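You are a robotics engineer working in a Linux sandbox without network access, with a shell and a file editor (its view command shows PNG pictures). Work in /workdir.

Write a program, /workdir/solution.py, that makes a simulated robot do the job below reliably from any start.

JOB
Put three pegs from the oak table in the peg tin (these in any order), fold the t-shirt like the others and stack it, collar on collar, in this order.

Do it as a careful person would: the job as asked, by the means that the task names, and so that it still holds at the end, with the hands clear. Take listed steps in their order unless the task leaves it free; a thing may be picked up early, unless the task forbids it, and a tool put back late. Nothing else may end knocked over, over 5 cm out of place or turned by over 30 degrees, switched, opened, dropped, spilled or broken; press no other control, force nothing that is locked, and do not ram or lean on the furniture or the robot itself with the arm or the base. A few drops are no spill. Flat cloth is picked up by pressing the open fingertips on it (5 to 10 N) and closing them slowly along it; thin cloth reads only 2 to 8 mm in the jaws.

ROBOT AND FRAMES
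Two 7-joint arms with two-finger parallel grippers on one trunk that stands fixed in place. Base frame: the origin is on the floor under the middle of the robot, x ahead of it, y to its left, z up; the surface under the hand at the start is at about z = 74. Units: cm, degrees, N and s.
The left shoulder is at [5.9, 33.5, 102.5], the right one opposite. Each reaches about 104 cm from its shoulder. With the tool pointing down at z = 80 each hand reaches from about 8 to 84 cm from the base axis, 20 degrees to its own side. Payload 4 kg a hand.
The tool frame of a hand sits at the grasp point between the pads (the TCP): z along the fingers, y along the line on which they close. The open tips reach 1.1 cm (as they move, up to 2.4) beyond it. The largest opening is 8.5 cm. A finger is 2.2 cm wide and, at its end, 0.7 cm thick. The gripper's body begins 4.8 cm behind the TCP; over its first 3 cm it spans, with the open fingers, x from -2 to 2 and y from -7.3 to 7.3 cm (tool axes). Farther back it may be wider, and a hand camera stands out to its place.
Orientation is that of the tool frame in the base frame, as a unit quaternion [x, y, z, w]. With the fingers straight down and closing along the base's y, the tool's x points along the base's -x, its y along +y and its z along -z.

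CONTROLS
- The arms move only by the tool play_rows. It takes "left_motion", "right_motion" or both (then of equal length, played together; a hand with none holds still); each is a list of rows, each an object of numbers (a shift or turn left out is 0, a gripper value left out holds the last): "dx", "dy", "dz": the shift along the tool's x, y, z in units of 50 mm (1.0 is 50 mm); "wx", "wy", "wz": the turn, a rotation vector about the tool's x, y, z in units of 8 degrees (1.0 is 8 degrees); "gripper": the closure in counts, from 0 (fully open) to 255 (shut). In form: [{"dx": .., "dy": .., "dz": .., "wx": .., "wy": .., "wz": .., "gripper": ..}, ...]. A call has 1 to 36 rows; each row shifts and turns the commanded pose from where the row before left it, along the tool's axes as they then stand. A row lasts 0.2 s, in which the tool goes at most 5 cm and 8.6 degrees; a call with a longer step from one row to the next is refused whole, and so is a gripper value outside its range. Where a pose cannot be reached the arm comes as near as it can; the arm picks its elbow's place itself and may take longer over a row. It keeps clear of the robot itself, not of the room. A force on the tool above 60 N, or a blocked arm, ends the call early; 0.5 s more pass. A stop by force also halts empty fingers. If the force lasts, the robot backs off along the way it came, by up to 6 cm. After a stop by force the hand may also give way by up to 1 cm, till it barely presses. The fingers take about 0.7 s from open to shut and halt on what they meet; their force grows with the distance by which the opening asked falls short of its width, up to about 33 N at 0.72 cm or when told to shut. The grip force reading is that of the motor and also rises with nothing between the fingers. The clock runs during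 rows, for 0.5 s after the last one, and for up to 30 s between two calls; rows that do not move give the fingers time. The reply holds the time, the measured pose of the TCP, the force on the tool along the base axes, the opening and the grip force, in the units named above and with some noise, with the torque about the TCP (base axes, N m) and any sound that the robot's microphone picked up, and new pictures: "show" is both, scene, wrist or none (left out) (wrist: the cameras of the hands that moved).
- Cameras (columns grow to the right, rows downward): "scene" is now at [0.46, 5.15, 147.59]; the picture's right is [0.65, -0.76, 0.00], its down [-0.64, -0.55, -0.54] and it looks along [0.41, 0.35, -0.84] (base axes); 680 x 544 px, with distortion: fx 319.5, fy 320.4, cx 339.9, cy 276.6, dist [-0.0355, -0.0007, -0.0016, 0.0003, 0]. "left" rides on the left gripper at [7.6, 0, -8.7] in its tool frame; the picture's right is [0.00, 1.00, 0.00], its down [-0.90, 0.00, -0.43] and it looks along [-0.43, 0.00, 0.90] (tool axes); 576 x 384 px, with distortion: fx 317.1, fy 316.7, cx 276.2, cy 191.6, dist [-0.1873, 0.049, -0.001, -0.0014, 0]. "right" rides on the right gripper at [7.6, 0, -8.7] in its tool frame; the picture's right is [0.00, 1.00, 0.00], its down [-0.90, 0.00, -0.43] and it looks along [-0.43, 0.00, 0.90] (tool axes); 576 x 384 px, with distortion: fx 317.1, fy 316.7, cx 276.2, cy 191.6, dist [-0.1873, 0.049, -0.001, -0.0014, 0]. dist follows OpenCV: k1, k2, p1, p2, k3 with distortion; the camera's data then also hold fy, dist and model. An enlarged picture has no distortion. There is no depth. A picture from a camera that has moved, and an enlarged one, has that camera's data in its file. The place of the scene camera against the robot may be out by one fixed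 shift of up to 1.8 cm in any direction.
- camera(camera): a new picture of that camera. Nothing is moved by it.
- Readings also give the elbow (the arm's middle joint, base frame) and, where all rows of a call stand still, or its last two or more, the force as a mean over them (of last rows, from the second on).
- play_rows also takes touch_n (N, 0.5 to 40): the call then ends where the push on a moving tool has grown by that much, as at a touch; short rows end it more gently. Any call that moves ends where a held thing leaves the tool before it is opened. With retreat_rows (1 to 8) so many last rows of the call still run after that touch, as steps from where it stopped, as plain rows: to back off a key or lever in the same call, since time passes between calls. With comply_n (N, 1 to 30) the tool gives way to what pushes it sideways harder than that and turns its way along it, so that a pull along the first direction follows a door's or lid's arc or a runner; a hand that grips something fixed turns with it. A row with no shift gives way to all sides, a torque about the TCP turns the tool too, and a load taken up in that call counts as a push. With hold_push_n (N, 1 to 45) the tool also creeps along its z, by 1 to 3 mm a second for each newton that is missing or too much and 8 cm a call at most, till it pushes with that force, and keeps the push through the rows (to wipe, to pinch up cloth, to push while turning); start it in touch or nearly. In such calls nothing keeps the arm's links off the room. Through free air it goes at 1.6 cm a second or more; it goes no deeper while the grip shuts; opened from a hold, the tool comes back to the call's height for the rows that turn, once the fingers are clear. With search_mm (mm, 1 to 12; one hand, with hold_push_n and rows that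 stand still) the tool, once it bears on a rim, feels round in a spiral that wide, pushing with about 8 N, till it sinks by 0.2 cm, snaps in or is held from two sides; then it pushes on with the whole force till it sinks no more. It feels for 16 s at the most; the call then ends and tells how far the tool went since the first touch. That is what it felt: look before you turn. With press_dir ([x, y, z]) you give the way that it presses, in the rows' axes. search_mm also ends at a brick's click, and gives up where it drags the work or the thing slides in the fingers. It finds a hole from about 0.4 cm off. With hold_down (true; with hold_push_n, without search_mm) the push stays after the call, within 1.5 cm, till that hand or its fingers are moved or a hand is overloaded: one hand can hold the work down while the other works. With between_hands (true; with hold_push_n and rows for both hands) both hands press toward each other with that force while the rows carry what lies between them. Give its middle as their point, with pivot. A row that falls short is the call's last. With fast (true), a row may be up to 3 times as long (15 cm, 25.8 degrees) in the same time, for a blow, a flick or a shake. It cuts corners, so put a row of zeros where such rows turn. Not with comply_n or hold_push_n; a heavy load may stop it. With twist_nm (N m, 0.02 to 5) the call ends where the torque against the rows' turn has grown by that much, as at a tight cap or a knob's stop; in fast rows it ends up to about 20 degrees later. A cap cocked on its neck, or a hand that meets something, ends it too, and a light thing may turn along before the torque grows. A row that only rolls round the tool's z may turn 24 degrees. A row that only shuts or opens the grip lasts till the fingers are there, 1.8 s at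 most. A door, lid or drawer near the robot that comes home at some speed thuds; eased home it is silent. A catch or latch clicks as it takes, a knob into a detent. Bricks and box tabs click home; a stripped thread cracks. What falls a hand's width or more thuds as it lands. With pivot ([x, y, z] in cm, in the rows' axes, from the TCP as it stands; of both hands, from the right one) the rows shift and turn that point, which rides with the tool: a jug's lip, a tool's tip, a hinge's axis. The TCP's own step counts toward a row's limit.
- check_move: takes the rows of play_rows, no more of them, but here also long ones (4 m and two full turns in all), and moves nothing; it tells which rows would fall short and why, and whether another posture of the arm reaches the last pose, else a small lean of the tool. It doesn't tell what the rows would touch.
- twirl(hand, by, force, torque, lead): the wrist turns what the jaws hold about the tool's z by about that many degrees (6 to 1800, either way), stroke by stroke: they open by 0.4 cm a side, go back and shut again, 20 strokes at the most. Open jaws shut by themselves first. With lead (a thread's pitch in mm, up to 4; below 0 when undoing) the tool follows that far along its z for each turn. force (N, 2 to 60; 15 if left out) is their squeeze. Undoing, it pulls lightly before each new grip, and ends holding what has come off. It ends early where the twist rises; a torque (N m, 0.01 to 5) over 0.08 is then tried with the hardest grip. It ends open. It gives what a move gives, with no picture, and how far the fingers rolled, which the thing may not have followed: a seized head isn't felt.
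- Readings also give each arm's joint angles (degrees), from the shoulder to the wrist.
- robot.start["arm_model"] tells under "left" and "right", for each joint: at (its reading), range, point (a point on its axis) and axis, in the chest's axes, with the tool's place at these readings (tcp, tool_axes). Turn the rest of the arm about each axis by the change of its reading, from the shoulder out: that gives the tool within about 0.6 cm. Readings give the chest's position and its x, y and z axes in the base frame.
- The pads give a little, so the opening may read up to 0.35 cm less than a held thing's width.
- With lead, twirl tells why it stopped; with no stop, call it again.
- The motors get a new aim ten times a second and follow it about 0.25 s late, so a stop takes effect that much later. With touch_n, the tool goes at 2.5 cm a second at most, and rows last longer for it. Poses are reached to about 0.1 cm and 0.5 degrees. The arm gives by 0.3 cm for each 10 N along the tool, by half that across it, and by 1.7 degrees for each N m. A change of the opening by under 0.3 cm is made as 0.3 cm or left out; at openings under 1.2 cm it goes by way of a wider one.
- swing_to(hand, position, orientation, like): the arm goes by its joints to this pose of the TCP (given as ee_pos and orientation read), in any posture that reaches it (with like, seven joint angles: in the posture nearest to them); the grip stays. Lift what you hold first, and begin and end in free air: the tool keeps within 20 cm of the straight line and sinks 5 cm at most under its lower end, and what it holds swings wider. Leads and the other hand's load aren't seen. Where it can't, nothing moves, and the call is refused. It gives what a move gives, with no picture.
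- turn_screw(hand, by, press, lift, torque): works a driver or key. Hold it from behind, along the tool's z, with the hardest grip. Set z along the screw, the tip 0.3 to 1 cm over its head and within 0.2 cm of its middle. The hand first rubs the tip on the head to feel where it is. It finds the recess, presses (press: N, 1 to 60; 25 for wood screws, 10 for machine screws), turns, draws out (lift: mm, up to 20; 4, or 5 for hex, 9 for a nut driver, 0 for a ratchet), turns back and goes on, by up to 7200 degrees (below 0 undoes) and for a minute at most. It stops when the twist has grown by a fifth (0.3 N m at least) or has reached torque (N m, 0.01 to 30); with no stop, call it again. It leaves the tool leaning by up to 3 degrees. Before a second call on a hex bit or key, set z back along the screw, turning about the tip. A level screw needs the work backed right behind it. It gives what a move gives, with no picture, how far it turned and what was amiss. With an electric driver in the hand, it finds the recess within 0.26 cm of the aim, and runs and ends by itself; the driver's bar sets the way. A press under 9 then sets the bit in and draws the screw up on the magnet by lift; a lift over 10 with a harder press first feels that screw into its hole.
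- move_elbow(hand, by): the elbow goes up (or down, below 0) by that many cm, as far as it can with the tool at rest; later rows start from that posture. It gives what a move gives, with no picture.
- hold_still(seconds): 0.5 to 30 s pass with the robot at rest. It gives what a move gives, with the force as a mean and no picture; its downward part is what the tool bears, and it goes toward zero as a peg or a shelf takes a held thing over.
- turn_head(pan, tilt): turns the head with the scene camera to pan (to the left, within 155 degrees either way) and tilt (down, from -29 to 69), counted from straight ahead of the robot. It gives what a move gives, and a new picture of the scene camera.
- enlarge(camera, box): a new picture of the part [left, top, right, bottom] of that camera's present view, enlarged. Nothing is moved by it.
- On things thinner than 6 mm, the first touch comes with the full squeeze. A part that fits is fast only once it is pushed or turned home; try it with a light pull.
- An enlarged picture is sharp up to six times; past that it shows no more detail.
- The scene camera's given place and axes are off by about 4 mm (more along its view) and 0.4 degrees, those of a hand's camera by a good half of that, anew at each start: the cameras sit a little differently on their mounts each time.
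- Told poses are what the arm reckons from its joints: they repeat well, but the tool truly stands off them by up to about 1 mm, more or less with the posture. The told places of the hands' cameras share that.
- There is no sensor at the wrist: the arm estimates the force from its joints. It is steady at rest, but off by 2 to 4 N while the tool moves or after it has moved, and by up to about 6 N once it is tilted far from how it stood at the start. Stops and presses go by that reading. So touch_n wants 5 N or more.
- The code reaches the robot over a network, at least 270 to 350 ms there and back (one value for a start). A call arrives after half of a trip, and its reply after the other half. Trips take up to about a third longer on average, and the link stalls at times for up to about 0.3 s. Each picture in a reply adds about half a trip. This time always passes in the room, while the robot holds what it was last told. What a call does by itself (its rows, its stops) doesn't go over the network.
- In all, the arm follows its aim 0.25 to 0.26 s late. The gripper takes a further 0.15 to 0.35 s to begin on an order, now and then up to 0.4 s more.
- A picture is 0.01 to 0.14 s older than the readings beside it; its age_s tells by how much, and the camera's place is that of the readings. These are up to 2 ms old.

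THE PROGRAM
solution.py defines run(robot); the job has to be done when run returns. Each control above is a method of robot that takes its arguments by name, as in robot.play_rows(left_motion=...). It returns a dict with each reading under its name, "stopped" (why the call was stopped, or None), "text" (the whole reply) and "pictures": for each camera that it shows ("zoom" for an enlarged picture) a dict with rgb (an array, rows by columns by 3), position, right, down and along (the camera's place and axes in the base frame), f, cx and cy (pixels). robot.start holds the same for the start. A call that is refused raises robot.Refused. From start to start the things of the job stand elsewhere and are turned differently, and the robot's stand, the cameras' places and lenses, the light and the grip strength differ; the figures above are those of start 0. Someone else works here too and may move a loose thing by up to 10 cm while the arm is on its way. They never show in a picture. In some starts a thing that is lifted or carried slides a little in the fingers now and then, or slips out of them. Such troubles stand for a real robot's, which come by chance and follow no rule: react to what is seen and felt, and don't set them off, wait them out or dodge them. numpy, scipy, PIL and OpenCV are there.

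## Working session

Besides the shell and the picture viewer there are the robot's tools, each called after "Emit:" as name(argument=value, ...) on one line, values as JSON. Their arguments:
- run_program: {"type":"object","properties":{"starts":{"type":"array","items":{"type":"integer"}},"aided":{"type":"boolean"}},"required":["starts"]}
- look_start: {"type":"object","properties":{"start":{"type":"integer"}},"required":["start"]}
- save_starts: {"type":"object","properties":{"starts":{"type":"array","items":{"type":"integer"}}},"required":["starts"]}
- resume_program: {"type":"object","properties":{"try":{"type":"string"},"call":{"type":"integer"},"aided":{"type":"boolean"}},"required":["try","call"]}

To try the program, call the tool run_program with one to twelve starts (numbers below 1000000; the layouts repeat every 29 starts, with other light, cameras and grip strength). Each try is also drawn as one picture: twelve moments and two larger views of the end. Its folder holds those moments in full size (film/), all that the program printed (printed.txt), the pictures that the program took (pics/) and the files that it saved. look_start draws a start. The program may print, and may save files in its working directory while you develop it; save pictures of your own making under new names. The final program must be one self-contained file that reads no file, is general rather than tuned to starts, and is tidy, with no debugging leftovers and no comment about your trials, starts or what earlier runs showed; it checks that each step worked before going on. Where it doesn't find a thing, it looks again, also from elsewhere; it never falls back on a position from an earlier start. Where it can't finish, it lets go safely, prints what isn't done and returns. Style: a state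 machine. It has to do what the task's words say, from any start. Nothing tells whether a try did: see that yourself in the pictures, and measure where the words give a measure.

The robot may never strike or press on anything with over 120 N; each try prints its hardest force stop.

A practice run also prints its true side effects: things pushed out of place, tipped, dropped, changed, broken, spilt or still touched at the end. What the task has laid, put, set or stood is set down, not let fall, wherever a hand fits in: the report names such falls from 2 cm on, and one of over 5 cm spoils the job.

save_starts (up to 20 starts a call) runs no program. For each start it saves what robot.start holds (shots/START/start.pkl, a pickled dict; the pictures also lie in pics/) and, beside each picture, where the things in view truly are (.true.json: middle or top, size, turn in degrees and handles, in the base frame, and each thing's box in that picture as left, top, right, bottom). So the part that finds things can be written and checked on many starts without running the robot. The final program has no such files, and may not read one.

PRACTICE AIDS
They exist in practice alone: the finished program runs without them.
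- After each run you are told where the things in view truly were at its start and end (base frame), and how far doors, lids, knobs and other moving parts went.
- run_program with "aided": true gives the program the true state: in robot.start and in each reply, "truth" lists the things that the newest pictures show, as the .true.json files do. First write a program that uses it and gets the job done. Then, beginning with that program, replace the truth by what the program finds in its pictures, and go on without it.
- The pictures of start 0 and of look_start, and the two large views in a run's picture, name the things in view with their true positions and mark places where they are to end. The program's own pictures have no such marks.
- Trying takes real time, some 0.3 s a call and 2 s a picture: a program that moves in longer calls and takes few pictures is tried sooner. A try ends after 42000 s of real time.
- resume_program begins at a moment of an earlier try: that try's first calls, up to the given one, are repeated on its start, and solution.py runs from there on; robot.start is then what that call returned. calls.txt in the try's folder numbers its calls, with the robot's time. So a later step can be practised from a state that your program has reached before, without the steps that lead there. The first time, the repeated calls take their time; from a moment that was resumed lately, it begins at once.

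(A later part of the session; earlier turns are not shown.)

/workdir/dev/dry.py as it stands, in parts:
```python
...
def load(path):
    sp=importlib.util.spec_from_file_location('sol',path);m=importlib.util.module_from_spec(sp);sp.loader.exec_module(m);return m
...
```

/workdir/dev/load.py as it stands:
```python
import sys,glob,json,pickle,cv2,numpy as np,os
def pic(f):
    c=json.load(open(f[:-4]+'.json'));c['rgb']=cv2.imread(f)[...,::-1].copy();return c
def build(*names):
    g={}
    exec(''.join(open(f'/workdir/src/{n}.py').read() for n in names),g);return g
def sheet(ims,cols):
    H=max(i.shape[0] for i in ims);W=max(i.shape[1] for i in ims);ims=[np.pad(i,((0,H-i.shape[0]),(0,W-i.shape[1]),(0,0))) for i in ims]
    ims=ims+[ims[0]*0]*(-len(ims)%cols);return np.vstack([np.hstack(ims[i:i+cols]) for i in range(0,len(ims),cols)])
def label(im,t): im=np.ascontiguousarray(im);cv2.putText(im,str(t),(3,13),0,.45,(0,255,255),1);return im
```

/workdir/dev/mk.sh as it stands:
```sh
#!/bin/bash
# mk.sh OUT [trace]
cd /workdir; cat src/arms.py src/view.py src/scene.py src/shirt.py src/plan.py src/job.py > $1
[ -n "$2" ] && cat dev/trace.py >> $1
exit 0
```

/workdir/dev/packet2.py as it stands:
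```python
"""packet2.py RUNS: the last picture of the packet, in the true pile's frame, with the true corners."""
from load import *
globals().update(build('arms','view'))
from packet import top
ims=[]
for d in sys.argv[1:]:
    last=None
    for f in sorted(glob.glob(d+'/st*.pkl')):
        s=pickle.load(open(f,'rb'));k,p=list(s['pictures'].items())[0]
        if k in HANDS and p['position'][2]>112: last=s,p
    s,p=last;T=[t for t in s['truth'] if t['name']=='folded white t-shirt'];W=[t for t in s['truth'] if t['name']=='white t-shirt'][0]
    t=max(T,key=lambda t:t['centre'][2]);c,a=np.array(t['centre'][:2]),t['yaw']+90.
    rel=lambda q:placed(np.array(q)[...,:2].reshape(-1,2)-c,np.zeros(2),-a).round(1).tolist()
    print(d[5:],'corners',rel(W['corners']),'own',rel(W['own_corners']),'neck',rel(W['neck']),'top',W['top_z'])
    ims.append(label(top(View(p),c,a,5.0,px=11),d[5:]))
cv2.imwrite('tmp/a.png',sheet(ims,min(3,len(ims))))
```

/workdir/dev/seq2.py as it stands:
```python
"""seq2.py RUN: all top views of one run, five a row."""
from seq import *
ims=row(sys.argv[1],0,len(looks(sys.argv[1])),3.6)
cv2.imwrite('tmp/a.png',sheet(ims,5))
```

```bash
cd /workdir; cat dev/seq.py; ln -sfn dry23 tmp/start23; export OMP_NUM_THREADS=1 OPENBLAS_NUM_THREADS=1; python3 dev/seq2.py tmp/start23
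```

```text
"""seq.py N0 N1 RUNS: top views of the whole-table pictures of runs once the pegs are done, one row a run."""
from load import *
import re,os
def top(s,px,box,z=74.5):
    c=s['pictures']['zoom'];x0,x1,y0,y1=box;o=c['position']+s.get('job',{}).get('correction',0)
    X,Y=np.meshgrid(np.arange(x1,x0,-1/px),np.arange(y1,y0,-1/px),indexing='ij');P=np.stack([X,Y,X*0+z],-1)-o;w=P@c['along']
    im=cv2.remap(c['rgb'][...,::-1].copy(),(c['cx']+c['f']*(P@c['right'])/w).astype('f4'),(c['cy']+c['f']*(P@c['down'])/w).astype('f4'),cv2.INTER_AREA)
    for t in s.get('truth',[]):
        if t['name']=='white t-shirt':
            for k,p in zip('1234n',t['own_corners']+[t['neck']]): cv2.putText(im,k,(int((y1-p[1])*px)-4,int((x1-p[0])*px)+4),0,.4,(0,0,255),1)
    return im
def looks(d):
    L=open(d+'/log.txt').read();out=[];new=False
    for l in L.split('\n'):
        if l.startswith('== lay ('): new=True
        m=re.match(r'#(\d+) enlarge',l)
        if m and new:
            s=pickle.load(open(f'{d}/st{int(m[1]):03d}.pkl','rb'))
            if s['left_ee_pos'][1]>70 and s['right_ee_pos'][1]<-70: out.append((int(m[1]),s));new=False
    return out
def row(d,n0,n1,px=float(os.environ.get('PX',2.8))):
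    ims=[]
    for n,s in looks(d)[n0:n1]:
        x,y=s['job']['table'];ims.append(label(top(s,px,(x-38,x+32,y-eval(os.environ.get('R','24')),y+52)),f"{d.split('start')[1]} #{n}"))
    H,W=ims[0].shape[:2];ims=[cv2.resize(i,(W,H)) for i in ims]
    return ims+[ims[0]*0]*(n1-n0-len(ims))
if __name__=='__main__':
    n0,n1=int(sys.argv[1]),int(sys.argv[2]);cv2.imwrite('tmp/a.png',sheet(sum((row(d,n0,n1) for d in sys.argv[3:]),[]),n1-n0))
```

View /workdir/tmp/a.png

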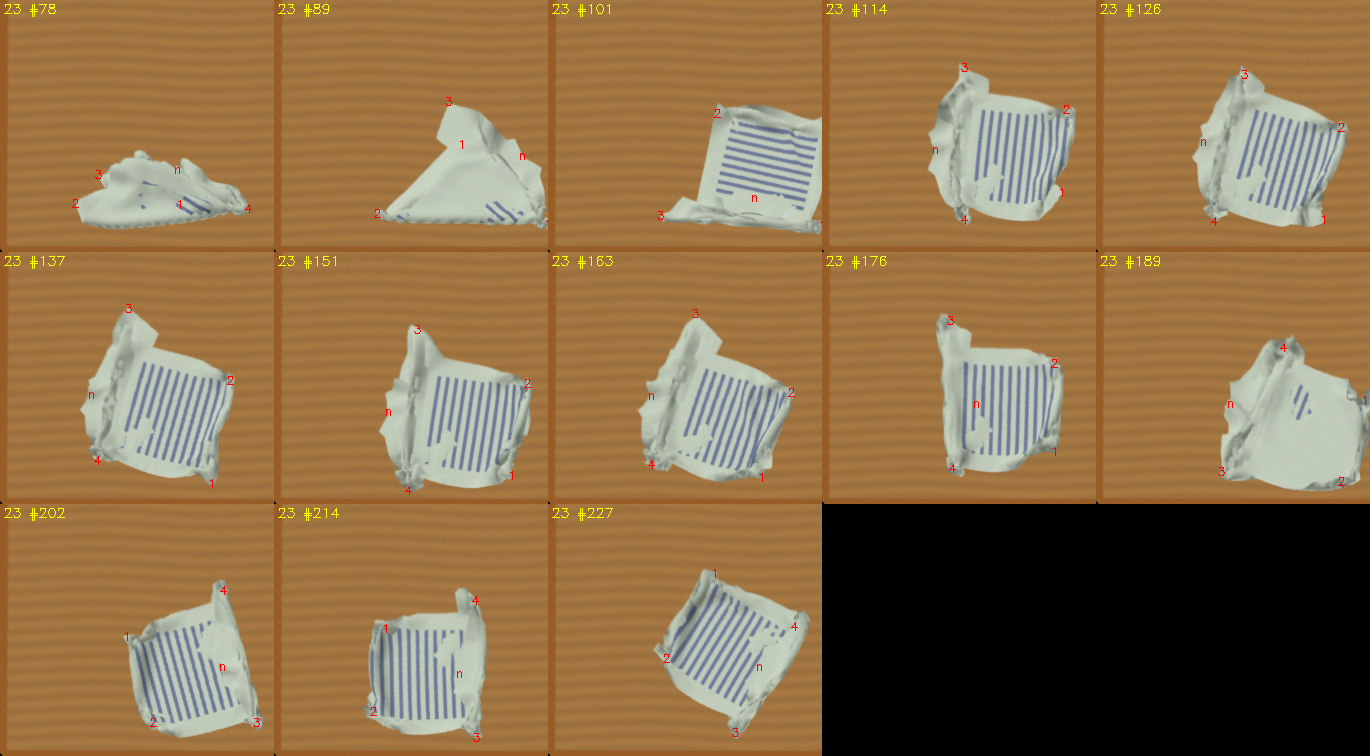

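```bash
cd /workdir; dev/mk.sh solution.py 1; python3 -c "import solution"; rm -f log.txt
```

```text
(no output)
```

Emit:
run_program(starts=[168,151,146,147,154,150,163,167], aided=true)

```text
start 168: the program ran to its end; ended at 642 s after 235 calls; force stops 0; side effects: none; picture: runs/020_start168/film.png
truly, at the start (base frame, cm): peg middle [63.9, 59.3, 74.8], turned -116.0 degrees; dolly tin top [55.9, 16.2, 74.4], turned 101.0 degrees; peg middle [75.0, 11.8, 74.8], turned -28.0 degrees; peg middle [46.9, 35.3, 74.8], turned -153.0 degrees; white t-shirt middle [66.0, 36.3, 77.3], its own corners (two of the hem, then the upper outer ends) [[63.3, 37.9, 77.3], [64.9, 33.0, 74.1], [69.9, 41.5, 74.1], [67.7, 24.2, 74.1]], the middle of its top edge [70.5, 33.1, 74.1], 19% lying open; peg tin middle [55.9, 16.2, 76.2], turned 101.0 degrees
truly, at the end (base frame, cm): peg middle [46.7, -17.7, 75.2], turned 102.0 degrees; dolly tin top [44.6, -18.6, 74.4], turned 103.0 degrees; peg middle [42.0, -18.2, 75.2], turned 102.0 degrees; peg middle [44.8, -20.0, 75.2], turned -76.0 degrees; white t-shirt middle [54.6, 26.2, 74.9], its own corners (two of the hem, then the upper outer ends) [[57.7, 43.3, 75.1], [42.4, 46.2, 74.2], [59.6, 12.6, 74.1], [75.5, 25.1, 74.1]], the middle of its top edge [55.0, 6.8, 74.9], 54% lying open
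fold_second_side: the first side fold is not straight, or the rest is not flat
fold_second_side: the first side fold is not straight, or the rest is not flat
return_tin: there is no clear way for the tin
return_tin: there is no clear way for the tin
return_tin: there is no clear way for the tin
return_tin: there is no clear way for the tin
return_tin: there is no clear way for the tin
return_tin: there is no clear way for the tin
return_tin: there is no clear way for the tin
Not done: the t-shirt is not folded neatly on the pile.
Not done: the tin is not back in its place.

start 151: the program ran to its end; ended at 430 s after 164 calls; force stops 0; side effects: none; picture: runs/020_start151/film.png
truly, at the start (base frame, cm): peg middle [67.9, 11.5, 74.8], turned 82.0 degrees; dolly tin top [40.1, 14.0, 74.4], turned 94.0 degrees; peg middle [51.2, 44.5, 74.8], turned 175.0 degrees; peg middle [79.2, 25.7, 74.8], turned -20.0 degrees; white t-shirt middle [60.5, 28.8, 77.3], its own corners (two of the hem, then the upper outer ends) [[57.5, 29.8, 77.3], [60.1, 25.4, 74.1], [63.0, 34.9, 74.1], [65.0, 17.5, 74.1]], the middle of its top edge [65.6, 26.7, 74.1], 18% lying open; peg tin middle [40.1, 14.0, 76.2], turned 94.0 degrees
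truly, at the end (base frame, cm): peg middle [42.6, 13.2, 75.2], turned -85.0 degrees; dolly tin top [40.4, 13.8, 74.4], turned 94.0 degrees; peg middle [37.2, 13.9, 75.2], turned -89.0 degrees; peg middle [40.0, 13.9, 75.2], turned 93.0 degrees; white t-shirt middle [61.3, -13.8, 79.5], its own corners (two of the hem, then the upper outer ends) [[68.5, -2.6, 79.1], [73.2, -11.0, 79.2], [65.2, -11.4, 78.7], [66.4, -11.4, 78.7]], the middle of its top edge [71.1, -8.2, 79.0], 28% lying open
unfold: stopped in row 4 (left hand): the held thing left the tool; the commanded pose is now the measured one

start 146: the program ran to its end; ended at 451 s after 158 calls; force stops 0; side effects: none; picture: runs/020_start146/film.png
truly, at the start (base frame, cm): peg middle [41.2, 20.7, 74.8], turned 158.0 degrees; dolly tin top [40.9, -53.2, 74.4], turned 109.0 degrees; peg middle [36.6, -6.3, 74.8], turned 41.0 degrees; peg middle [77.8, -23.9, 74.8], turned 144.0 degrees; white t-shirt middle [60.1, -0.7, 77.3], its own corners (two of the hem, then the upper outer ends) [[57.3, 0.7, 77.3], [59.2, -4.0, 74.1], [63.6, 4.8, 74.1], [62.5, -12.6, 74.1]], the middle of its top edge [64.8, -3.7, 74.1], 18% lying open; peg tin middle [40.9, -53.2, 76.2], turned 109.0 degrees; folded white t-shirt middle [64.3, -52.7, 77.1], turned -87.0 degrees; folded white t-shirt middle [65.4, -52.1, 75.0], turned -89.0 degrees
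truly, at the end (base frame, cm): peg middle [38.4, -53.7, 75.2], turned -71.0 degrees; dolly tin top [40.9, -53.2, 74.4], turned 109.0 degrees; peg middle [43.2, -52.6, 75.2], turned 110.0 degrees; peg middle [41.0, -53.8, 75.2], turned -70.0 degrees; white t-shirt middle [64.1, -52.8, 79.6], its own corners (two of the hem, then the upper outer ends) [[74.9, -46.0, 78.8], [74.3, -56.2, 78.9], [70.6, -52.2, 80.4], [70.6, -50.3, 78.9]], the middle of its top edge [75.6, -52.9, 78.3], 28% lying open; peg tin middle [40.9, -53.2, 76.2], turned 109.0 degrees
move_peg: stopped in row 16 (right hand): the held thing left the tool; the commanded pose is now the measured one

start 147: the program ran to its end; ended at 355 s after 127 calls; force stops 0; side effects: none; picture: runs/020_start147/film.png
truly, at the start (base frame, cm): peg middle [31.4, -27.2, 74.8], turned 61.0 degrees; dolly tin top [38.4, -56.3, 74.4], turned 85.0 degrees; peg middle [38.7, 6.3, 74.8], turned -64.0 degrees; peg middle [52.1, -31.4, 74.8], turned -160.0 degrees; white t-shirt middle [56.5, -12.3, 77.3], its own corners (two of the hem, then the upper outer ends) [[53.8, -10.6, 77.3], [55.4, -15.5, 74.1], [60.4, -7.0, 74.1], [58.2, -24.3, 74.1]], the middle of its top edge [61.0, -15.5, 74.1], 18% lying open; peg tin middle [38.4, -56.3, 76.2], turned 85.0 degrees; folded white t-shirt middle [60.8, -52.9, 77.1], turned -78.0 degrees; folded white t-shirt middle [61.9, -51.6, 75.0], turned -80.0 degrees
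truly, at the end (base frame, cm): peg middle [41.4, -56.3, 75.2], turned 90.0 degrees; dolly tin top [38.5, -56.3, 74.4], turned 85.0 degrees; peg middle [35.9, -55.5, 75.2], turned 80.0 degrees; peg middle [38.6, -56.7, 75.2], turned -95.0 degrees; white t-shirt middle [60.6, -54.1, 79.4], its own corners (two of the hem, then the upper outer ends) [[71.4, -46.3, 78.8], [73.5, -56.1, 79.2], [65.9, -53.1, 79.1], [65.7, -55.6, 80.3]], the middle of its top edge [71.7, -51.7, 79.0], 28% lying open; peg tin middle [38.5, -56.3, 76.2], turned 85.0 degrees

start 154: the program ran to its end; ended at 428 s after 147 calls; force stops 0; side effects: none; picture: runs/020_start154/film.png
truly, at the start (base frame, cm): peg middle [39.5, -18.8, 74.8], turned -175.0 degrees; dolly tin top [65.4, -25.3, 74.4], turned 167.0 degrees; peg middle [27.5, -23.4, 74.8], turned -39.0 degrees; peg middle [61.8, 20.3, 74.8], turned -114.0 degrees; white t-shirt middle [54.2, 0.9, 77.3], its own corners (two of the hem, then the upper outer ends) [[51.1, 1.6, 77.3], [54.1, -2.6, 74.1], [56.2, 7.1, 74.1], [59.5, -10.1, 74.1]], the middle of its top edge [59.4, -0.8, 74.1], 18% lying open; peg tin middle [65.4, -25.3, 76.2], turned 167.0 degrees; folded white t-shirt middle [58.7, -46.0, 77.1], turned -94.0 degrees; folded white t-shirt middle [59.6, -46.1, 75.0], turned -97.0 degrees
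truly, at the end (base frame, cm): peg middle [65.9, -23.3, 75.2], turned -14.0 degrees; dolly tin top [65.4, -25.2, 74.4], turned 167.0 degrees; peg middle [64.6, -27.1, 75.2], turned 168.0 degrees; peg middle [64.4, -24.9, 75.2], turned 168.0 degrees; white t-shirt middle [58.5, -46.2, 79.4], its own corners (two of the hem, then the upper outer ends) [[70.9, -43.3, 79.1], [69.4, -50.4, 79.1], [63.7, -42.2, 79.9], [65.0, -46.6, 79.6]], the middle of its top edge [70.1, -48.0, 79.3], 27% lying open
move_peg: the jaws missed the peg

start 150: the program ran to its end; ended at 355 s after 126 calls; force stops 0; side effects: none; picture: runs/020_start150/film.png
truly, at the start (base frame, cm): peg middle [66.5, 24.8, 74.8], turned 165.0 degrees; dolly tin top [35.5, 1.0, 74.4], turned -88.0 degrees; peg middle [38.9, 33.4, 74.8], turned 112.0 degrees; peg middle [29.4, 48.8, 74.8], turned -95.0 degrees; white t-shirt middle [50.5, 38.8, 77.3], its own corners (two of the hem, then the upper outer ends) [[47.5, 39.8, 77.3], [50.1, 35.4, 74.1], [53.0, 44.9, 74.1], [55.0, 27.5, 74.1]], the middle of its top edge [55.6, 36.7, 74.1], 18% lying open; peg tin middle [35.5, 1.0, 76.2], turned -88.0 degrees; folded white t-shirt middle [66.1, 1.9, 77.1], turned -109.0 degrees; folded white t-shirt middle [67.1, 2.0, 75.0], turned -112.0 degrees
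truly, at the end (base frame, cm): peg middle [37.6, 1.2, 75.2], turned 90.0 degrees; dolly tin top [35.4, 0.9, 74.4], turned -88.0 degrees; peg middle [33.1, 0.8, 75.2], turned 92.0 degrees; peg middle [35.3, 1.3, 75.2], turned 92.0 degrees; white t-shirt middle [66.5, 1.5, 79.3], its own corners (two of the hem, then the upper outer ends) [[81.0, 2.6, 78.0], [73.7, -10.9, 79.0], [74.1, -3.6, 78.9], [67.6, -2.7, 78.8]], the middle of its top edge [77.4, 0.8, 79.0], 28% lying open
The shirt stands out past the pile by 2.5 cm.
Not done: the t-shirt is not folded neatly on the pile.

start 163: the program ran to its end; ended at 404 s after 140 calls; force stops 0; side effects: none; picture: runs/020_start163/film.png
truly, at the start (base frame, cm): peg middle [75.1, 17.8, 74.8], turned 36.0 degrees; dolly tin top [74.8, 41.7, 74.4], turned 57.0 degrees; peg middle [86.8, -8.1, 74.8], turned -170.0 degrees; peg middle [55.6, -21.2, 74.8], turned -130.0 degrees; white t-shirt middle [64.3, -6.8, 77.3], its own corners (two of the hem, then the upper outer ends) [[67.2, -8.1, 77.3], [65.0, -3.4, 74.1], [61.1, -12.5, 74.1], [61.2, 5.0, 74.1]], the middle of its top edge [59.4, -4.1, 74.1], 18% lying open; folded white t-shirt middle [47.7, 35.6, 77.1], turned 115.0 degrees; folded white t-shirt middle [47.0, 34.7, 75.0], turned 112.0 degrees; peg tin middle [74.8, 41.7, 76.2], turned 57.0 degrees
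truly, at the end (base frame, cm): peg middle [77.3, 40.0, 75.2], turned -122.0 degrees; dolly tin top [74.8, 41.6, 74.4], turned 57.0 degrees; peg middle [72.7, 43.5, 75.2], turned 51.0 degrees; peg middle [74.8, 41.4, 75.2], turned 57.0 degrees; white t-shirt middle [48.6, 35.3, 79.3], its own corners (two of the hem, then the upper outer ends) [[42.7, 21.6, 78.9], [35.3, 33.0, 79.2], [45.2, 33.3, 79.1], [46.0, 31.9, 78.6]], the middle of its top edge [38.2, 30.7, 78.9], 28% lying open

start 167: the program ran to its end; ended at 484 s after 174 calls; force stops 0; side effects: none; picture: runs/020_start167/film.png
truly, at the start (base frame, cm): peg middle [74.2, 40.0, 74.8], turned 150.0 degrees; dolly tin top [49.7, 0.3, 74.4], turned 14.0 degrees; peg middle [42.6, 16.9, 74.8], turned -120.0 degrees; peg middle [73.9, 0.4, 74.8], turned 34.0 degrees; white t-shirt middle [65.1, 23.2, 77.3], its own corners (two of the hem, then the upper outer ends) [[62.0, 22.8, 77.3], [66.2, 19.9, 74.1], [65.0, 29.7, 74.1], [73.8, 14.6, 74.1]], the middle of its top edge [70.7, 23.3, 74.1], 18% lying open; peg tin middle [49.7, 0.3, 76.2], turned 14.0 degrees; folded white t-shirt middle [63.8, -27.1, 77.1], turned -93.0 degrees; folded white t-shirt middle [64.7, -27.1, 75.0], turned -96.0 degrees
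truly, at the end (base frame, cm): peg middle [50.0, -2.8, 75.2], turned -169.0 degrees; dolly tin top [49.5, 0.5, 74.4], turned 12.0 degrees; peg middle [48.4, 2.8, 75.2], turned -167.0 degrees; peg middle [50.2, 0.5, 75.2], turned 12.0 degrees; white t-shirt middle [63.5, -27.6, 79.3], its own corners (two of the hem, then the upper outer ends) [[76.3, -23.4, 78.4], [75.6, -33.1, 79.0], [71.5, -28.7, 78.8], [66.4, -30.7, 79.9]], the middle of its top edge [74.3, -27.8, 78.8], 28% lying open
move_peg: the jaws missed the peg
The shirt stands out past the pile by 2.1 cm.
Not done: the t-shirt is not folded neatly on the pile.
```

```bash
cd /workdir; export OMP_NUM_THREADS=1 OPENBLAS_NUM_THREADS=1; for r in runs/020*; do echo $r $(grep -h "== pinch" $r/log.txt | wc -l) $(grep -B12 "== check_stack" $r/log.txt | grep "== pinch\|== lay" | tr '\n' ' ' | cut -c1-170) $(grep overhangs $r/log.txt) $(grep -c "out of reach" $r/log.txt); done; python3 dev/packet2.py runs/020_start{151,146,147,154,150,163,167}; python3 dev/creases.py runs/020*
```

```text
runs/020_start146 8 == pinch ('l/r', [58.2, 6.9], 109.0, 11.3, 2.4) == lay ('cost', 10.3, 'end', [[55.6, -53.5], 93.9, 5.5], 'back', 3.9) overhangs -> [[1.0, 1.5], [0.0, 0.9]] 0.0s 0
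runs/020_start147 6 == pinch ('l/r', [49.1, -7.0], 169.6, 11.3, 2.3) == lay ('cost', 7.3, 'end', [[52.2, -55.1], 101.7, 5.5], 'back', 11.7) overhangs -> [[0.7, 0.3], [-0.0, 1.4]] 0.0s 0
runs/020_start150 6 == pinch ('l/r', [45.7, 33.4], 24.7, 11.3, 2.5) == lay ('cost', 3.8, 'end', [[57.8, 4.6], 70.2, 5.5], 'back', -19.8) overhangs -> [[1.4, 0.6], [-0.5, 2.5]] 0.0s 0
runs/020_start151 7 == pinch ('l/r', [60.6, 14.2], 105.2, 11.3, 2.8) == lay ('cost', 3.9, 'end', [[53.4, -17.6], 118.3, 5.5], 'back', 28.3) overhangs -> [[0.9, 1.4], [-0.5, 0.7]] 0.0s 0
runs/020_start154 7 == pinch ('l/r', [53.1, 6.7], 102.9, 11.3, 2.4) == lay ('cost', 4.6, 'end', [[49.5, -45.2], 85.5, 5.5], 'back', -4.5) overhangs -> [[1.0, 0.7], [0.0, 1.1]] 0.0s 0
runs/020_start163 6 == pinch ('r/l', [50.0, -9.1], 255.4, 11.3, 1.1) == lay ('cost', 3.8, 'end', [[55.8, 39.4], 294.5, 5.5], 'back', -155.5) overhangs -> [[0.3, 1.7], [1.5, -0.6]] 0.0s 2
runs/020_start167 7 == pinch ('l/r', [49.6, 19.6], 3.6, 11.3, 2.4) == lay ('cost', 4.6, 'end', [[54.8, -26.3], 86.6, 5.5], 'back', -3.4) overhangs -> [[0.2, -0.0], [-0.1, 2.1]] 0.0s 0
runs/020_start168 13 0
020_start151 corners [[-10.2, 8.6], [-11.1, -9.4], [9.2, -11.9], [11.0, 10.0]] own [[11.4, 5.8], [11.5, -3.8], [4.3, -0.3], [5.3, -0.9]] neck [[11.0, -0.4]] top 81.9
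020_start146 corners [[-10.6, 9.0], [-11.1, -10.3], [10.6, -10.9], [10.6, 10.2]] own [[10.9, 6.1], [9.8, -4.0], [6.3, 0.2], [6.4, 2.1]] neck [[11.3, -0.8]] top 82.3
020_start147 corners [[-11.5, 7.6], [-11.4, -10.5], [11.6, -11.0], [11.7, 9.4]] own [[11.7, 4.3], [11.8, -5.8], [4.9, -1.3], [4.2, -3.7]] neck [[10.9, -1.1]] top 82.2
020_start154 corners [[-11.5, -9.4], [10.1, -11.5], [9.8, 10.9], [-11.2, 8.4]] own [[12.0, 3.5], [11.0, -3.6], [4.7, 4.1], [6.3, -0.2]] neck [[11.5, -1.2]] top 81.9
020_start150 corners [[-10.5, -8.0], [8.8, -13.3], [13.9, 9.0], [-10.1, 9.5]] own [[13.9, 5.5], [11.4, -9.6], [9.4, -2.6], [2.9, -3.9]] neck [[11.0, 2.6]] top 81.5
020_start163 corners [[-11.9, 8.8], [-11.0, -9.0], [12.2, -9.0], [9.8, 12.1]] own [[10.4, 10.6], [12.3, -2.9], [3.2, 1.0], [3.1, 2.6]] neck [[10.7, 0.4]] top 81.9
020_start167 corners [[-10.5, -8.3], [12.4, -10.4], [11.8, 10.9], [-10.6, 9.4]] own [[12.7, 4.7], [12.9, -5.0], [8.4, -1.0], [3.5, -3.4]] neck [[11.1, 0.2]] top 82.2
020_start146 neck-crease1 10.1 pinch2-crease1 19.5 width med 20.7 ends [20.9 20.7 19.9] neck from crease1 10.4 crease2 9.2
020_start147 neck-crease1 9.5 pinch2-crease1 19.2 width med 20.4 ends [20.2 20.5 20.5] neck from crease1 9.7 crease2 10.8
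020_start150 neck-crease1 6.1 pinch2-crease1 18.0 width med 19.2 ends [19.6 19.1 19.2] neck from crease1 6.3 crease2 12.5
020_start151 neck-crease1 9.9 pinch2-crease1 19.0 width med 19.7 ends [19.9 19.7 20.2] neck from crease1 10.2 crease2 9.9
020_start154 neck-crease1 8.8 pinch2-crease1 18.4 width med 19.5 ends [19.9 19.6 19. ] neck from crease1 9.4 crease2 9.2
020_start163 neck-crease1 9.2 pinch2-crease1 18.5 width med 19.1 ends [18.9 19.1 19.2] neck from crease1 10.1 crease2 9.2
020_start167 neck-crease1 9.9 pinch2-crease1 18.9 width med 19.4 ends [18.9 19.4 19.6] neck from crease1 10.6 crease2 9.3
```

View /workdir/tmp/a.png

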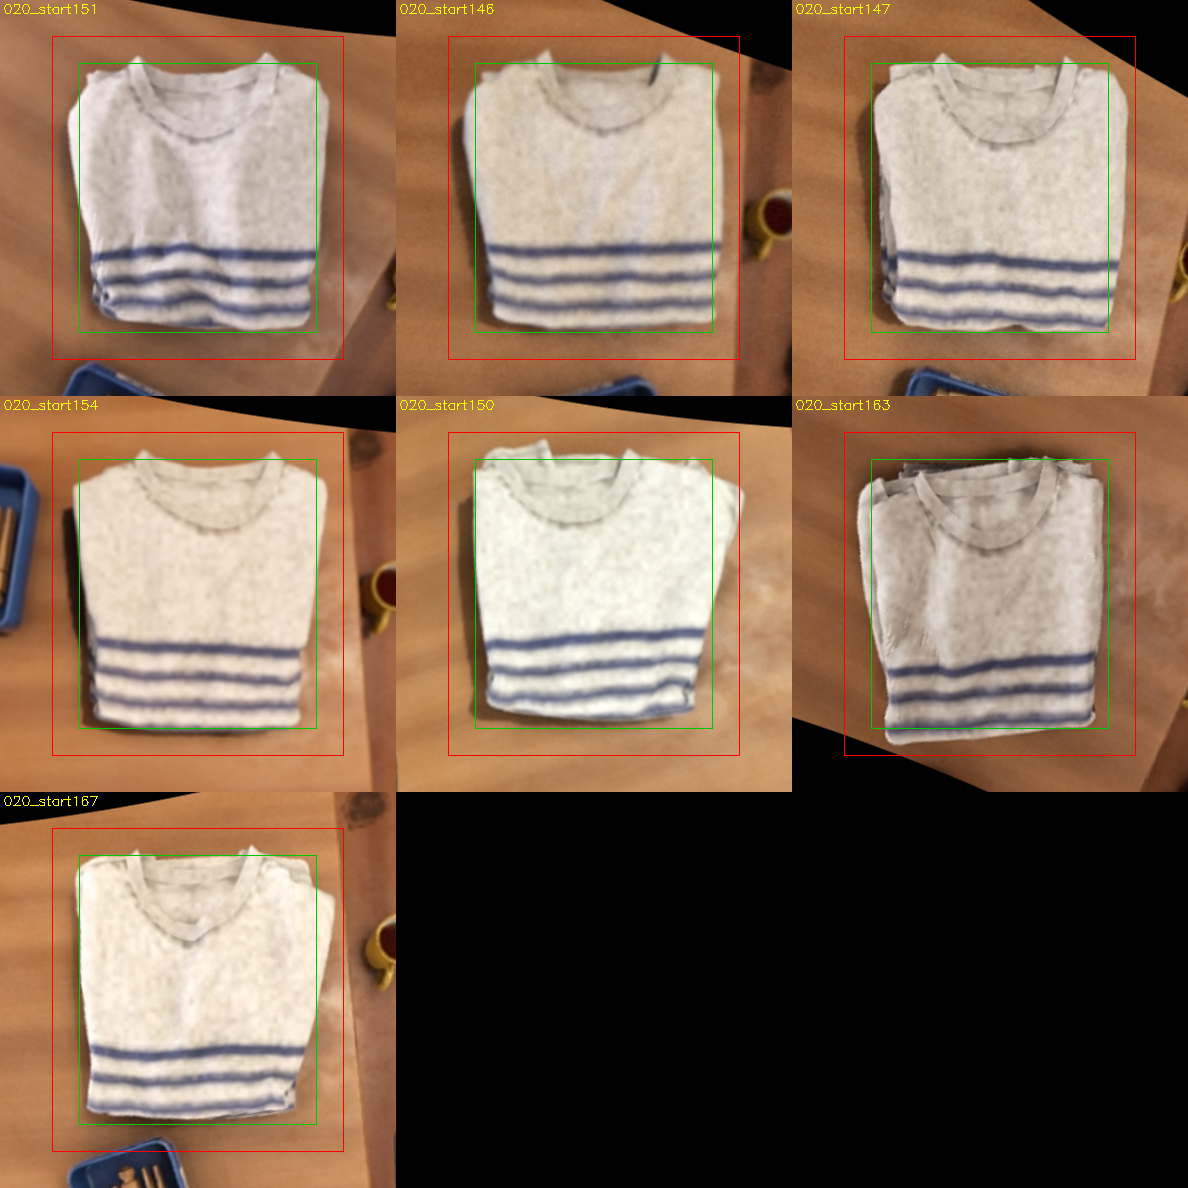

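View /workdir/runs/020_start154/film.png

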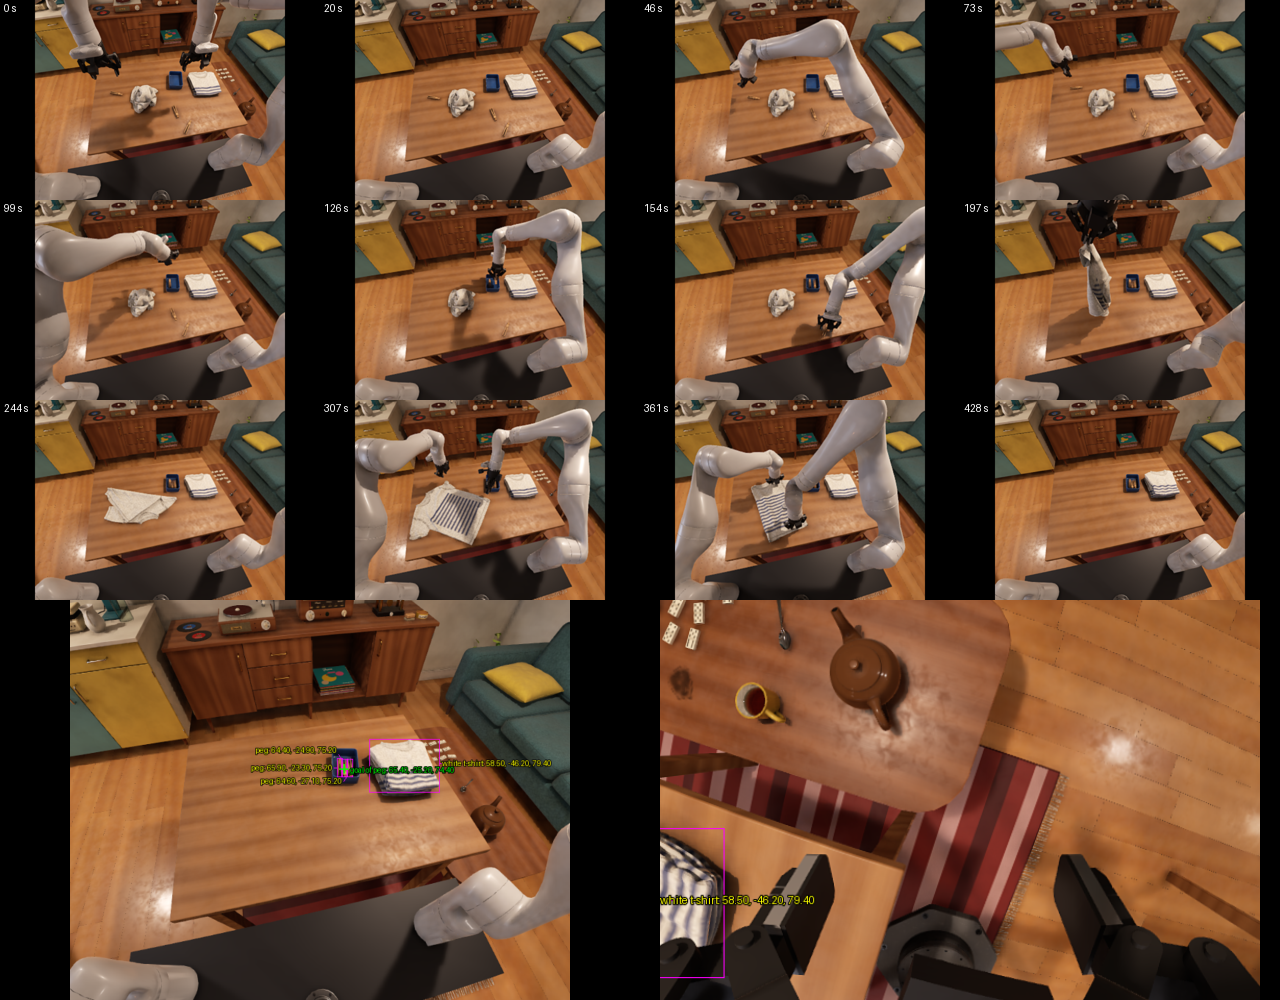

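```bash
cd /workdir; export OMP_NUM_THREADS=1 OPENBLAS_NUM_THREADS=1; R=40 python3 dev/seq2.py runs/020_start168; grep "^==\|^!!\|match\|fold_line\|widths" runs/020_start168/log.txt | grep -v "== hang_and\|move_peg\|unfold\|return_tin\|slide_tin\|recover" | cut -c1-170; python3 - <<'E'
import pickle,glob
s=pickle.load(open(sorted(glob.glob('runs/020_start154/st*.pkl'))[-1],'rb'))
for t in s['truth']:
    if 'shirt' in t['name']: print(t)
E
```

```text
== survey
== calibrate
== make_way
== make_way
   match[] -> [None, '.'] 0.3s
== lay_by_end
== pinch ('l', [68.2, 26.5], 5.1, 0.0, 0.0)
== lay ('cost', 0.1, 'end', [[48.0, 7.0], -9.9, 1.0], 'back', 80.1)
   match[] -> [None, '.'] 0.4s
== lay_by_pair
== pinch ('r/l', [52.0, 29.6], -102.4, 48.3, 0.1)
== lay ('cost', 1.4, 'end', [[44.0, 23.0], -92.4, 1.0], 'back', -2.4)
   match[] -> [[[73.5, 15.5], 171.0], '.'] 0.5s
== fold_first_side
   fold_line[1] -> None 0.0s
   fold_line[-1] -> None 0.0s
== lay_by_edge
== pinch ('r/l', [56.6, 0.4], -171.0, 27.1, 0.7)
== lay ('cost', 3.4, 'end', [[81.0, 18.0], -116.0, 1.0], 'back', -206.0)
   match[] -> [[[80.7, 43.1], 228.0], '.'] 0.7s
== fold_first_side
   fold_line[1] -> None 0.0s
   fold_line[-1] -> None 0.0s
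== lay_by_edge
== pinch ('r/l', [54.0, 41.1], -153.8, 33.4, 0.4)
== lay ('cost', 2.5, 'end', [[48.0, 31.0], -108.8, 1.0], 'back', -18.8)
   match[] -> [[[62.4, 52.3], 273.0], '.'] 0.6s
== fold_first_side
   fold_line[1] -> None 0.0s
   fold_line[-1] -> None 0.0s
== lay_by_edge
== pinch ('r/l', [48.0, 30.4], -107.8, 36.0, 0.0)
== lay ('cost', 6.0, 'end', [[46.5, 28.5], -102.8, 1.0], 'back', -12.8)
   match[] -> [[[58.0, 51.0], 279.0], '.'] 0.7s
== fold_first_side
   fold_line[1] -> [[74.0, 6.9], [67.7, 48.9]] 0.0s
   fold_line[-1] -> None 0.0s
== pinch ('r/l', [70.8, 28.1], -81.6, 38.3, 1.0)
== lay ('cost', 5.8, 'end', [[65.0, 31.0], -76.6, 1.0], 'back', -166.6)
== fold_second_side
   match[] -> [[[44.4, 46.5], 285.0], '.'] 0.7s
   widths [22.0, 26.3, 30.0, 32.2, 31.2, 29.0, 26.7, 25.0, 24.3, 24.7, 32.1, 33.5, 34.6, 32.0, 29.0] crooked 0.5 2.2
   fold_line[-1] -> None 0.0s
!! fold_second_side: the first side fold is not straight, or the rest is not flat
   match[] -> [[[45.7, 48.0], 282.0], '.'] 0.6s
== fold_first_side
   fold_line[1] -> None 0.0s
   fold_line[-1] -> None 0.0s
== lay_by_edge
== pinch ('r/l', [65.9, 30.5], -75.2, 38.3, 0.7)
== lay ('cost', 5.0, 'end', [[80.0, 24.5], -75.2, 1.0], 'back', -165.2)
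   match[] -> [[[59.8, 41.5], 285.0], '.'] 0.6s
== fold_first_side
   fold_line[1] -> None 0.0s
   fold_line[-1] -> None 0.0s
== lay_by_edge
== pinch ('r/l', [81.6, 26.0], -71.9, 37.9, 2.4)
== lay ('cost', 6.8, 'end', [[78.5, 24.5], -71.9, 1.0], 'back', -161.9)
   match[] -> [[[57.5, 38.0], 291.0], '.'] 0.7s
== lay_by_pair
== pinch ('l/r', [68.2, 6.0], 4.2, 38.1, 1.7)
== lay ('cost', 3.3, 'end', [[42.5, 20.5], 89.2, 1.0], 'back', -0.8)
   match[] -> [[[78.1, 24.0], 177.0], '.'] 0.5s
== lay_by_edge
== pinch ('r/l', [59.1, 6.0], -167.3, 34.1, 0.7)
== lay ('cost', 2.8, 'end', [[48.0, 33.0], -112.3, 1.0], 'back', -22.3)
   match[] -> [[[69.0, 46.6], 255.0], '.'] 0.6s
== fold_first_side
   fold_line[1] -> None 0.0s
   fold_line[-1] -> None 0.0s
== lay_by_edge
== pinch ('r/l', [79.4, 27.4], -93.7, 27.3, 1.7)
== lay ('cost', 4.1, 'end', [[77.0, 25.0], -68.7, 1.0], 'back', -158.7)
   match[] -> [[[55.1, 39.2], 288.0], '.'] 0.7s
== fold_first_side
   fold_line[1] -> None 0.1s
   fold_line[-1] -> None 0.0s
== lay_by_edge
== pinch ('r/l', [43.4, 15.4], -93.2, 31.8, 0.1)
== lay ('cost', 2.0, 'end', [[46.5, 31.5], -108.2, 1.0], 'back', -18.2)
   match[] -> [[[68.5, 49.0], 264.0], '.'] 0.6s
== fold_first_side
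   fold_line[1] -> None 0.0s
   fold_line[-1] -> [[56.6, 5.7], [59.3, 50.4]] 0.0s
== pinch ('r/l', [58.0, 28.2], -93.5, 40.6, 0.1)
== lay ('cost', 4.1, 'end', [[45.0, 27.5], -83.5, 1.0], 'back', 6.5)
== fold_second_side
   match[] -> [[[59.0, 49.7], 276.0], '.'] 0.6s
   widths [17.5, 21.8, 23.7, 22.2, 21.0, 19.6, 18.4, 19.4, 27.3, 30.2, 29.1, 27.9, 25.8, 24.4, 21.6] crooked 0.9 3.6
   fold_line[1] -> None 0.0s
!! fold_second_side: the first side fold is not straight, or the rest is not flat
{'name': 'white t-shirt', 'centre': [58.5, -46.2, 79.4], 'corners': [[46.6, -54.6, 78.9], [68.0, -58.2, 79.8], [69.2, -35.8, 79.6], [48.1, -36.8, 79.6]], 'top_z': 81.9, 'own_corners': [[70.9, -43.3, 79.1], [69.4, -50.4, 79.1], [63.7, -42.2, 79.9], [65.0, -46.6, 79.6]], 'lies_open': 0.27, 'neck': [70.1, -48.0, 79.3]}
{'name': 'folded white t-shirt', 'centre': [58.7, -46.0, 77.1], 'size': [21.5, 24.4, 2.1], 'yaw': -94.0, 'tilt': 0, 'foot_top_z': [76.1, 78.1]}
{'name': 'folded white t-shirt', 'centre': [59.6, -46.1, 75.0], 'size': [21.5, 24.4, 2.1], 'yaw': -97.0, 'tilt': 0, 'foot_top_z': [73.8, 76.2]}
```

View /workdir/tmp/a.png

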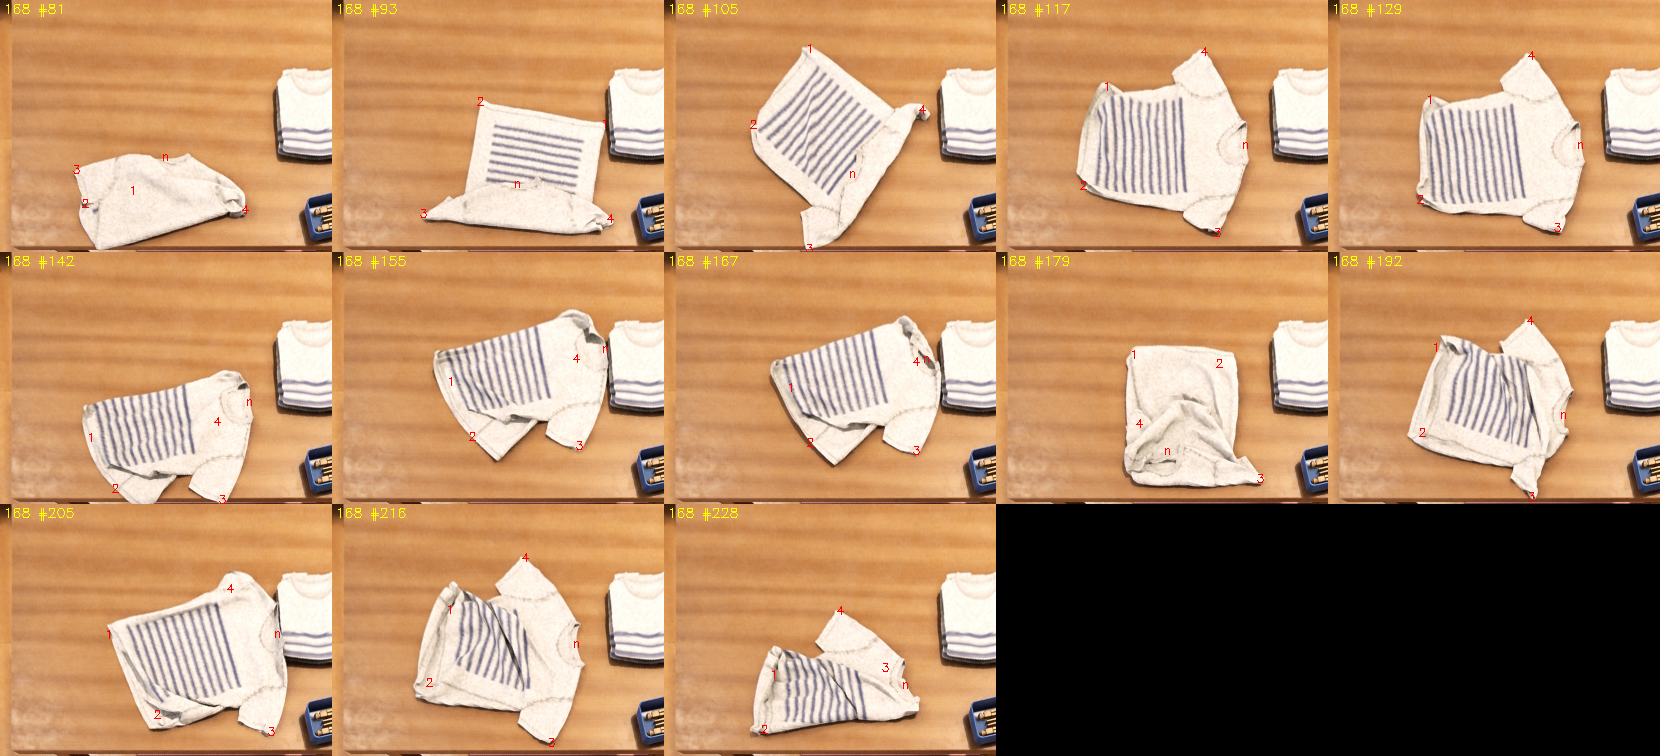

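```bash
cd /workdir; export OMP_NUM_THREADS=1 OPENBLAS_NUM_THREADS=1; python3 dev/packet2.py runs/017_start36 runs/018_start36 runs/019_start120 runs/019_start130 runs/019_start126; cat dev/from_strip.py; diff runs/017_start36/solution.py runs/018_start36/solution.py; grep -n "enlarge\|== fold_onto" runs/020_start167/log.txt | tail -5; tail -22 runs/020_start167/calls.txt | head -5; cat runs/020_start167/calls.txt | sed -n 140,160p
```

```text
017_start36 corners [[-10.8, -8.7], [12.0, -10.0], [12.2, 8.2], [-10.6, 10.7]] own [[11.8, 4.2], [12.0, -9.2], [3.7, -1.9], [2.0, 0.1]] neck [[9.1, -0.7]] top 82.4
018_start36 corners [[-11.4, 10.2], [-11.3, -8.8], [10.6, -11.1], [10.4, 11.1]] own [[10.0, 4.2], [10.6, -11.1], [4.3, -3.0], [3.0, -0.2]] neck [[11.0, 2.0]] top 82.0
019_start120 corners [[-10.8, 9.6], [-11.0, -9.8], [11.1, -10.2], [11.2, 10.3]] own [[11.2, 4.4], [11.7, -6.1], [4.4, 1.1], [6.1, -0.9]] neck [[12.5, -0.1]] top 81.7
019_start130 corners [[-10.0, 8.6], [-11.2, -9.4], [9.5, -10.9], [11.6, 9.3]] own [[11.4, 7.2], [10.4, -6.3], [5.2, 1.0], [4.1, 1.7]] neck [[11.6, 0.9]] top 82.4
019_start126 corners [[-10.7, 9.5], [-10.4, -9.7], [10.5, -12.3], [12.0, 10.7]] own [[12.6, 7.1], [9.7, -5.9], [8.1, -3.3], [3.6, -0.1]] neck [[11.4, 3.4]] top 81.7

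def _restore(self):
    self.table,self.correction,self.tin,self.pile=np.array(_S['table']),np.array(_S['correction']),Place(np.array(_S['tin'][0]),_S['tin'][1]),Place(np.array(_S['pile'][0]),_S['pile'][1])
    self.head=self.call('camera',camera='scene')['pictures']['scene'];self.pegs_in=3;self.pinches=13-1
    self.last_lay=Lay(0,None,[(np.array(_S['middle']),_S['angle'],1)],_S['back'])
    return self.fold_onto_pile
Job.survey=_restore
148,149c148,154
< def hold_posture(hand, tip, yaw, other=None, wish=None):
<     """The easiest posture with a given yaw; `wish` is a way that the fingers should point if they can."""
---
> def roll(pointing, yaw):
>     """How much the fingers lean toward the camera's side, which twists pinched cloth in its own plane."""
>     return dot(pointing[..., :2], heading(yaw))
> 
> 
> def hold_posture(hand, tip, yaw, other=None, wish=None, keep_roll=None):
>     """The easiest posture with a given yaw; if they can, the fingers point as `wish` does and keep a roll."""
155a161,162
>     if keep_roll is not None:
>         costs += 5 * (roll(pointings, yaw) - keep_roll) ** 2
716c723
< STACK_SPAN = 10.5  # between the pinches on the strip's half line; its hanging ends become about twice as wide
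---
> STACK_SPAN = 11.3  # between the pinches on the strip's half line; its hanging ends become about twice as wide
721c728,729
< Grip = namedtuple("Grip", "postures middle angle span")
---
> # A steady grip does not roll the hands, which would draw pleats in the cloth.
> Grip = namedtuple("Grip", "postures middle angle span steady", defaults=(False,))
801,802c809,810
<     return {hand: hold_posture(hand, tip, grip.postures[hand].yaw + angle - grip.angle, partner(tips, hand), wish)
<             for hand, tip in tips.items()}
---
>     return {hand: hold_posture(hand, tips[hand], p.yaw + angle - grip.angle, partner(tips, hand), wish, roll(p.pointing, p.yaw) if grip.steady else None)
>             for hand, p in grip.postures.items()}
880c888
<     return Grip(postures, middle, collar + 90, STACK_SPAN)
---
>     return Grip(postures, middle, collar + 90, STACK_SPAN, steady=True)
1341c1349
<         if plan is None or plan.cost > 7 + 1.5 * self.hangs:
---
>         if plan is None or plan.cost > min(7 + 2.5 * self.hangs, 14.5):
1384c1392
<         sides = shirt.crossing(hem + (dot(np.mean(ends, axis=0) - hem, along) - 0.2) * along, across(along))
---
>         sides = shirt.crossing(hem + (dot(np.mean(ends, axis=0) - hem, along) - 0.4) * along, across(along))
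1507,1508d1514
<     if self.pinches<=8:
<         self.take_off_pile();self.look();self.stacked=False
215:== fold_onto_pile
218:#141 enlarge
236:#153 enlarge
251:#162 enlarge
267:#174 enlarge
153 429.5 s enlarge
154 434.4 s play_rows
155 436.5 s play_rows
156 442.2 s play_rows
157 446.1 s swing_to
140 395.6 s play_rows
141 396.0 s enlarge
142 401.4 s play_rows
143 401.8 s camera
144 404.0 s play_rows
145 407.4 s play_rows
146 413.1 s play_rows
147 414.8 s play_rows
148 416.7 s play_rows
149 417.8 s play_rows
150 418.9 s play_rows
151 422.6 s play_rows
152 429.1 s play_rows
153 429.5 s enlarge
154 434.4 s play_rows
155 436.5 s play_rows
156 442.2 s play_rows
157 446.1 s swing_to
158 449.7 s play_rows
159 450.1 s camera
160 451.5 s play_rows
```

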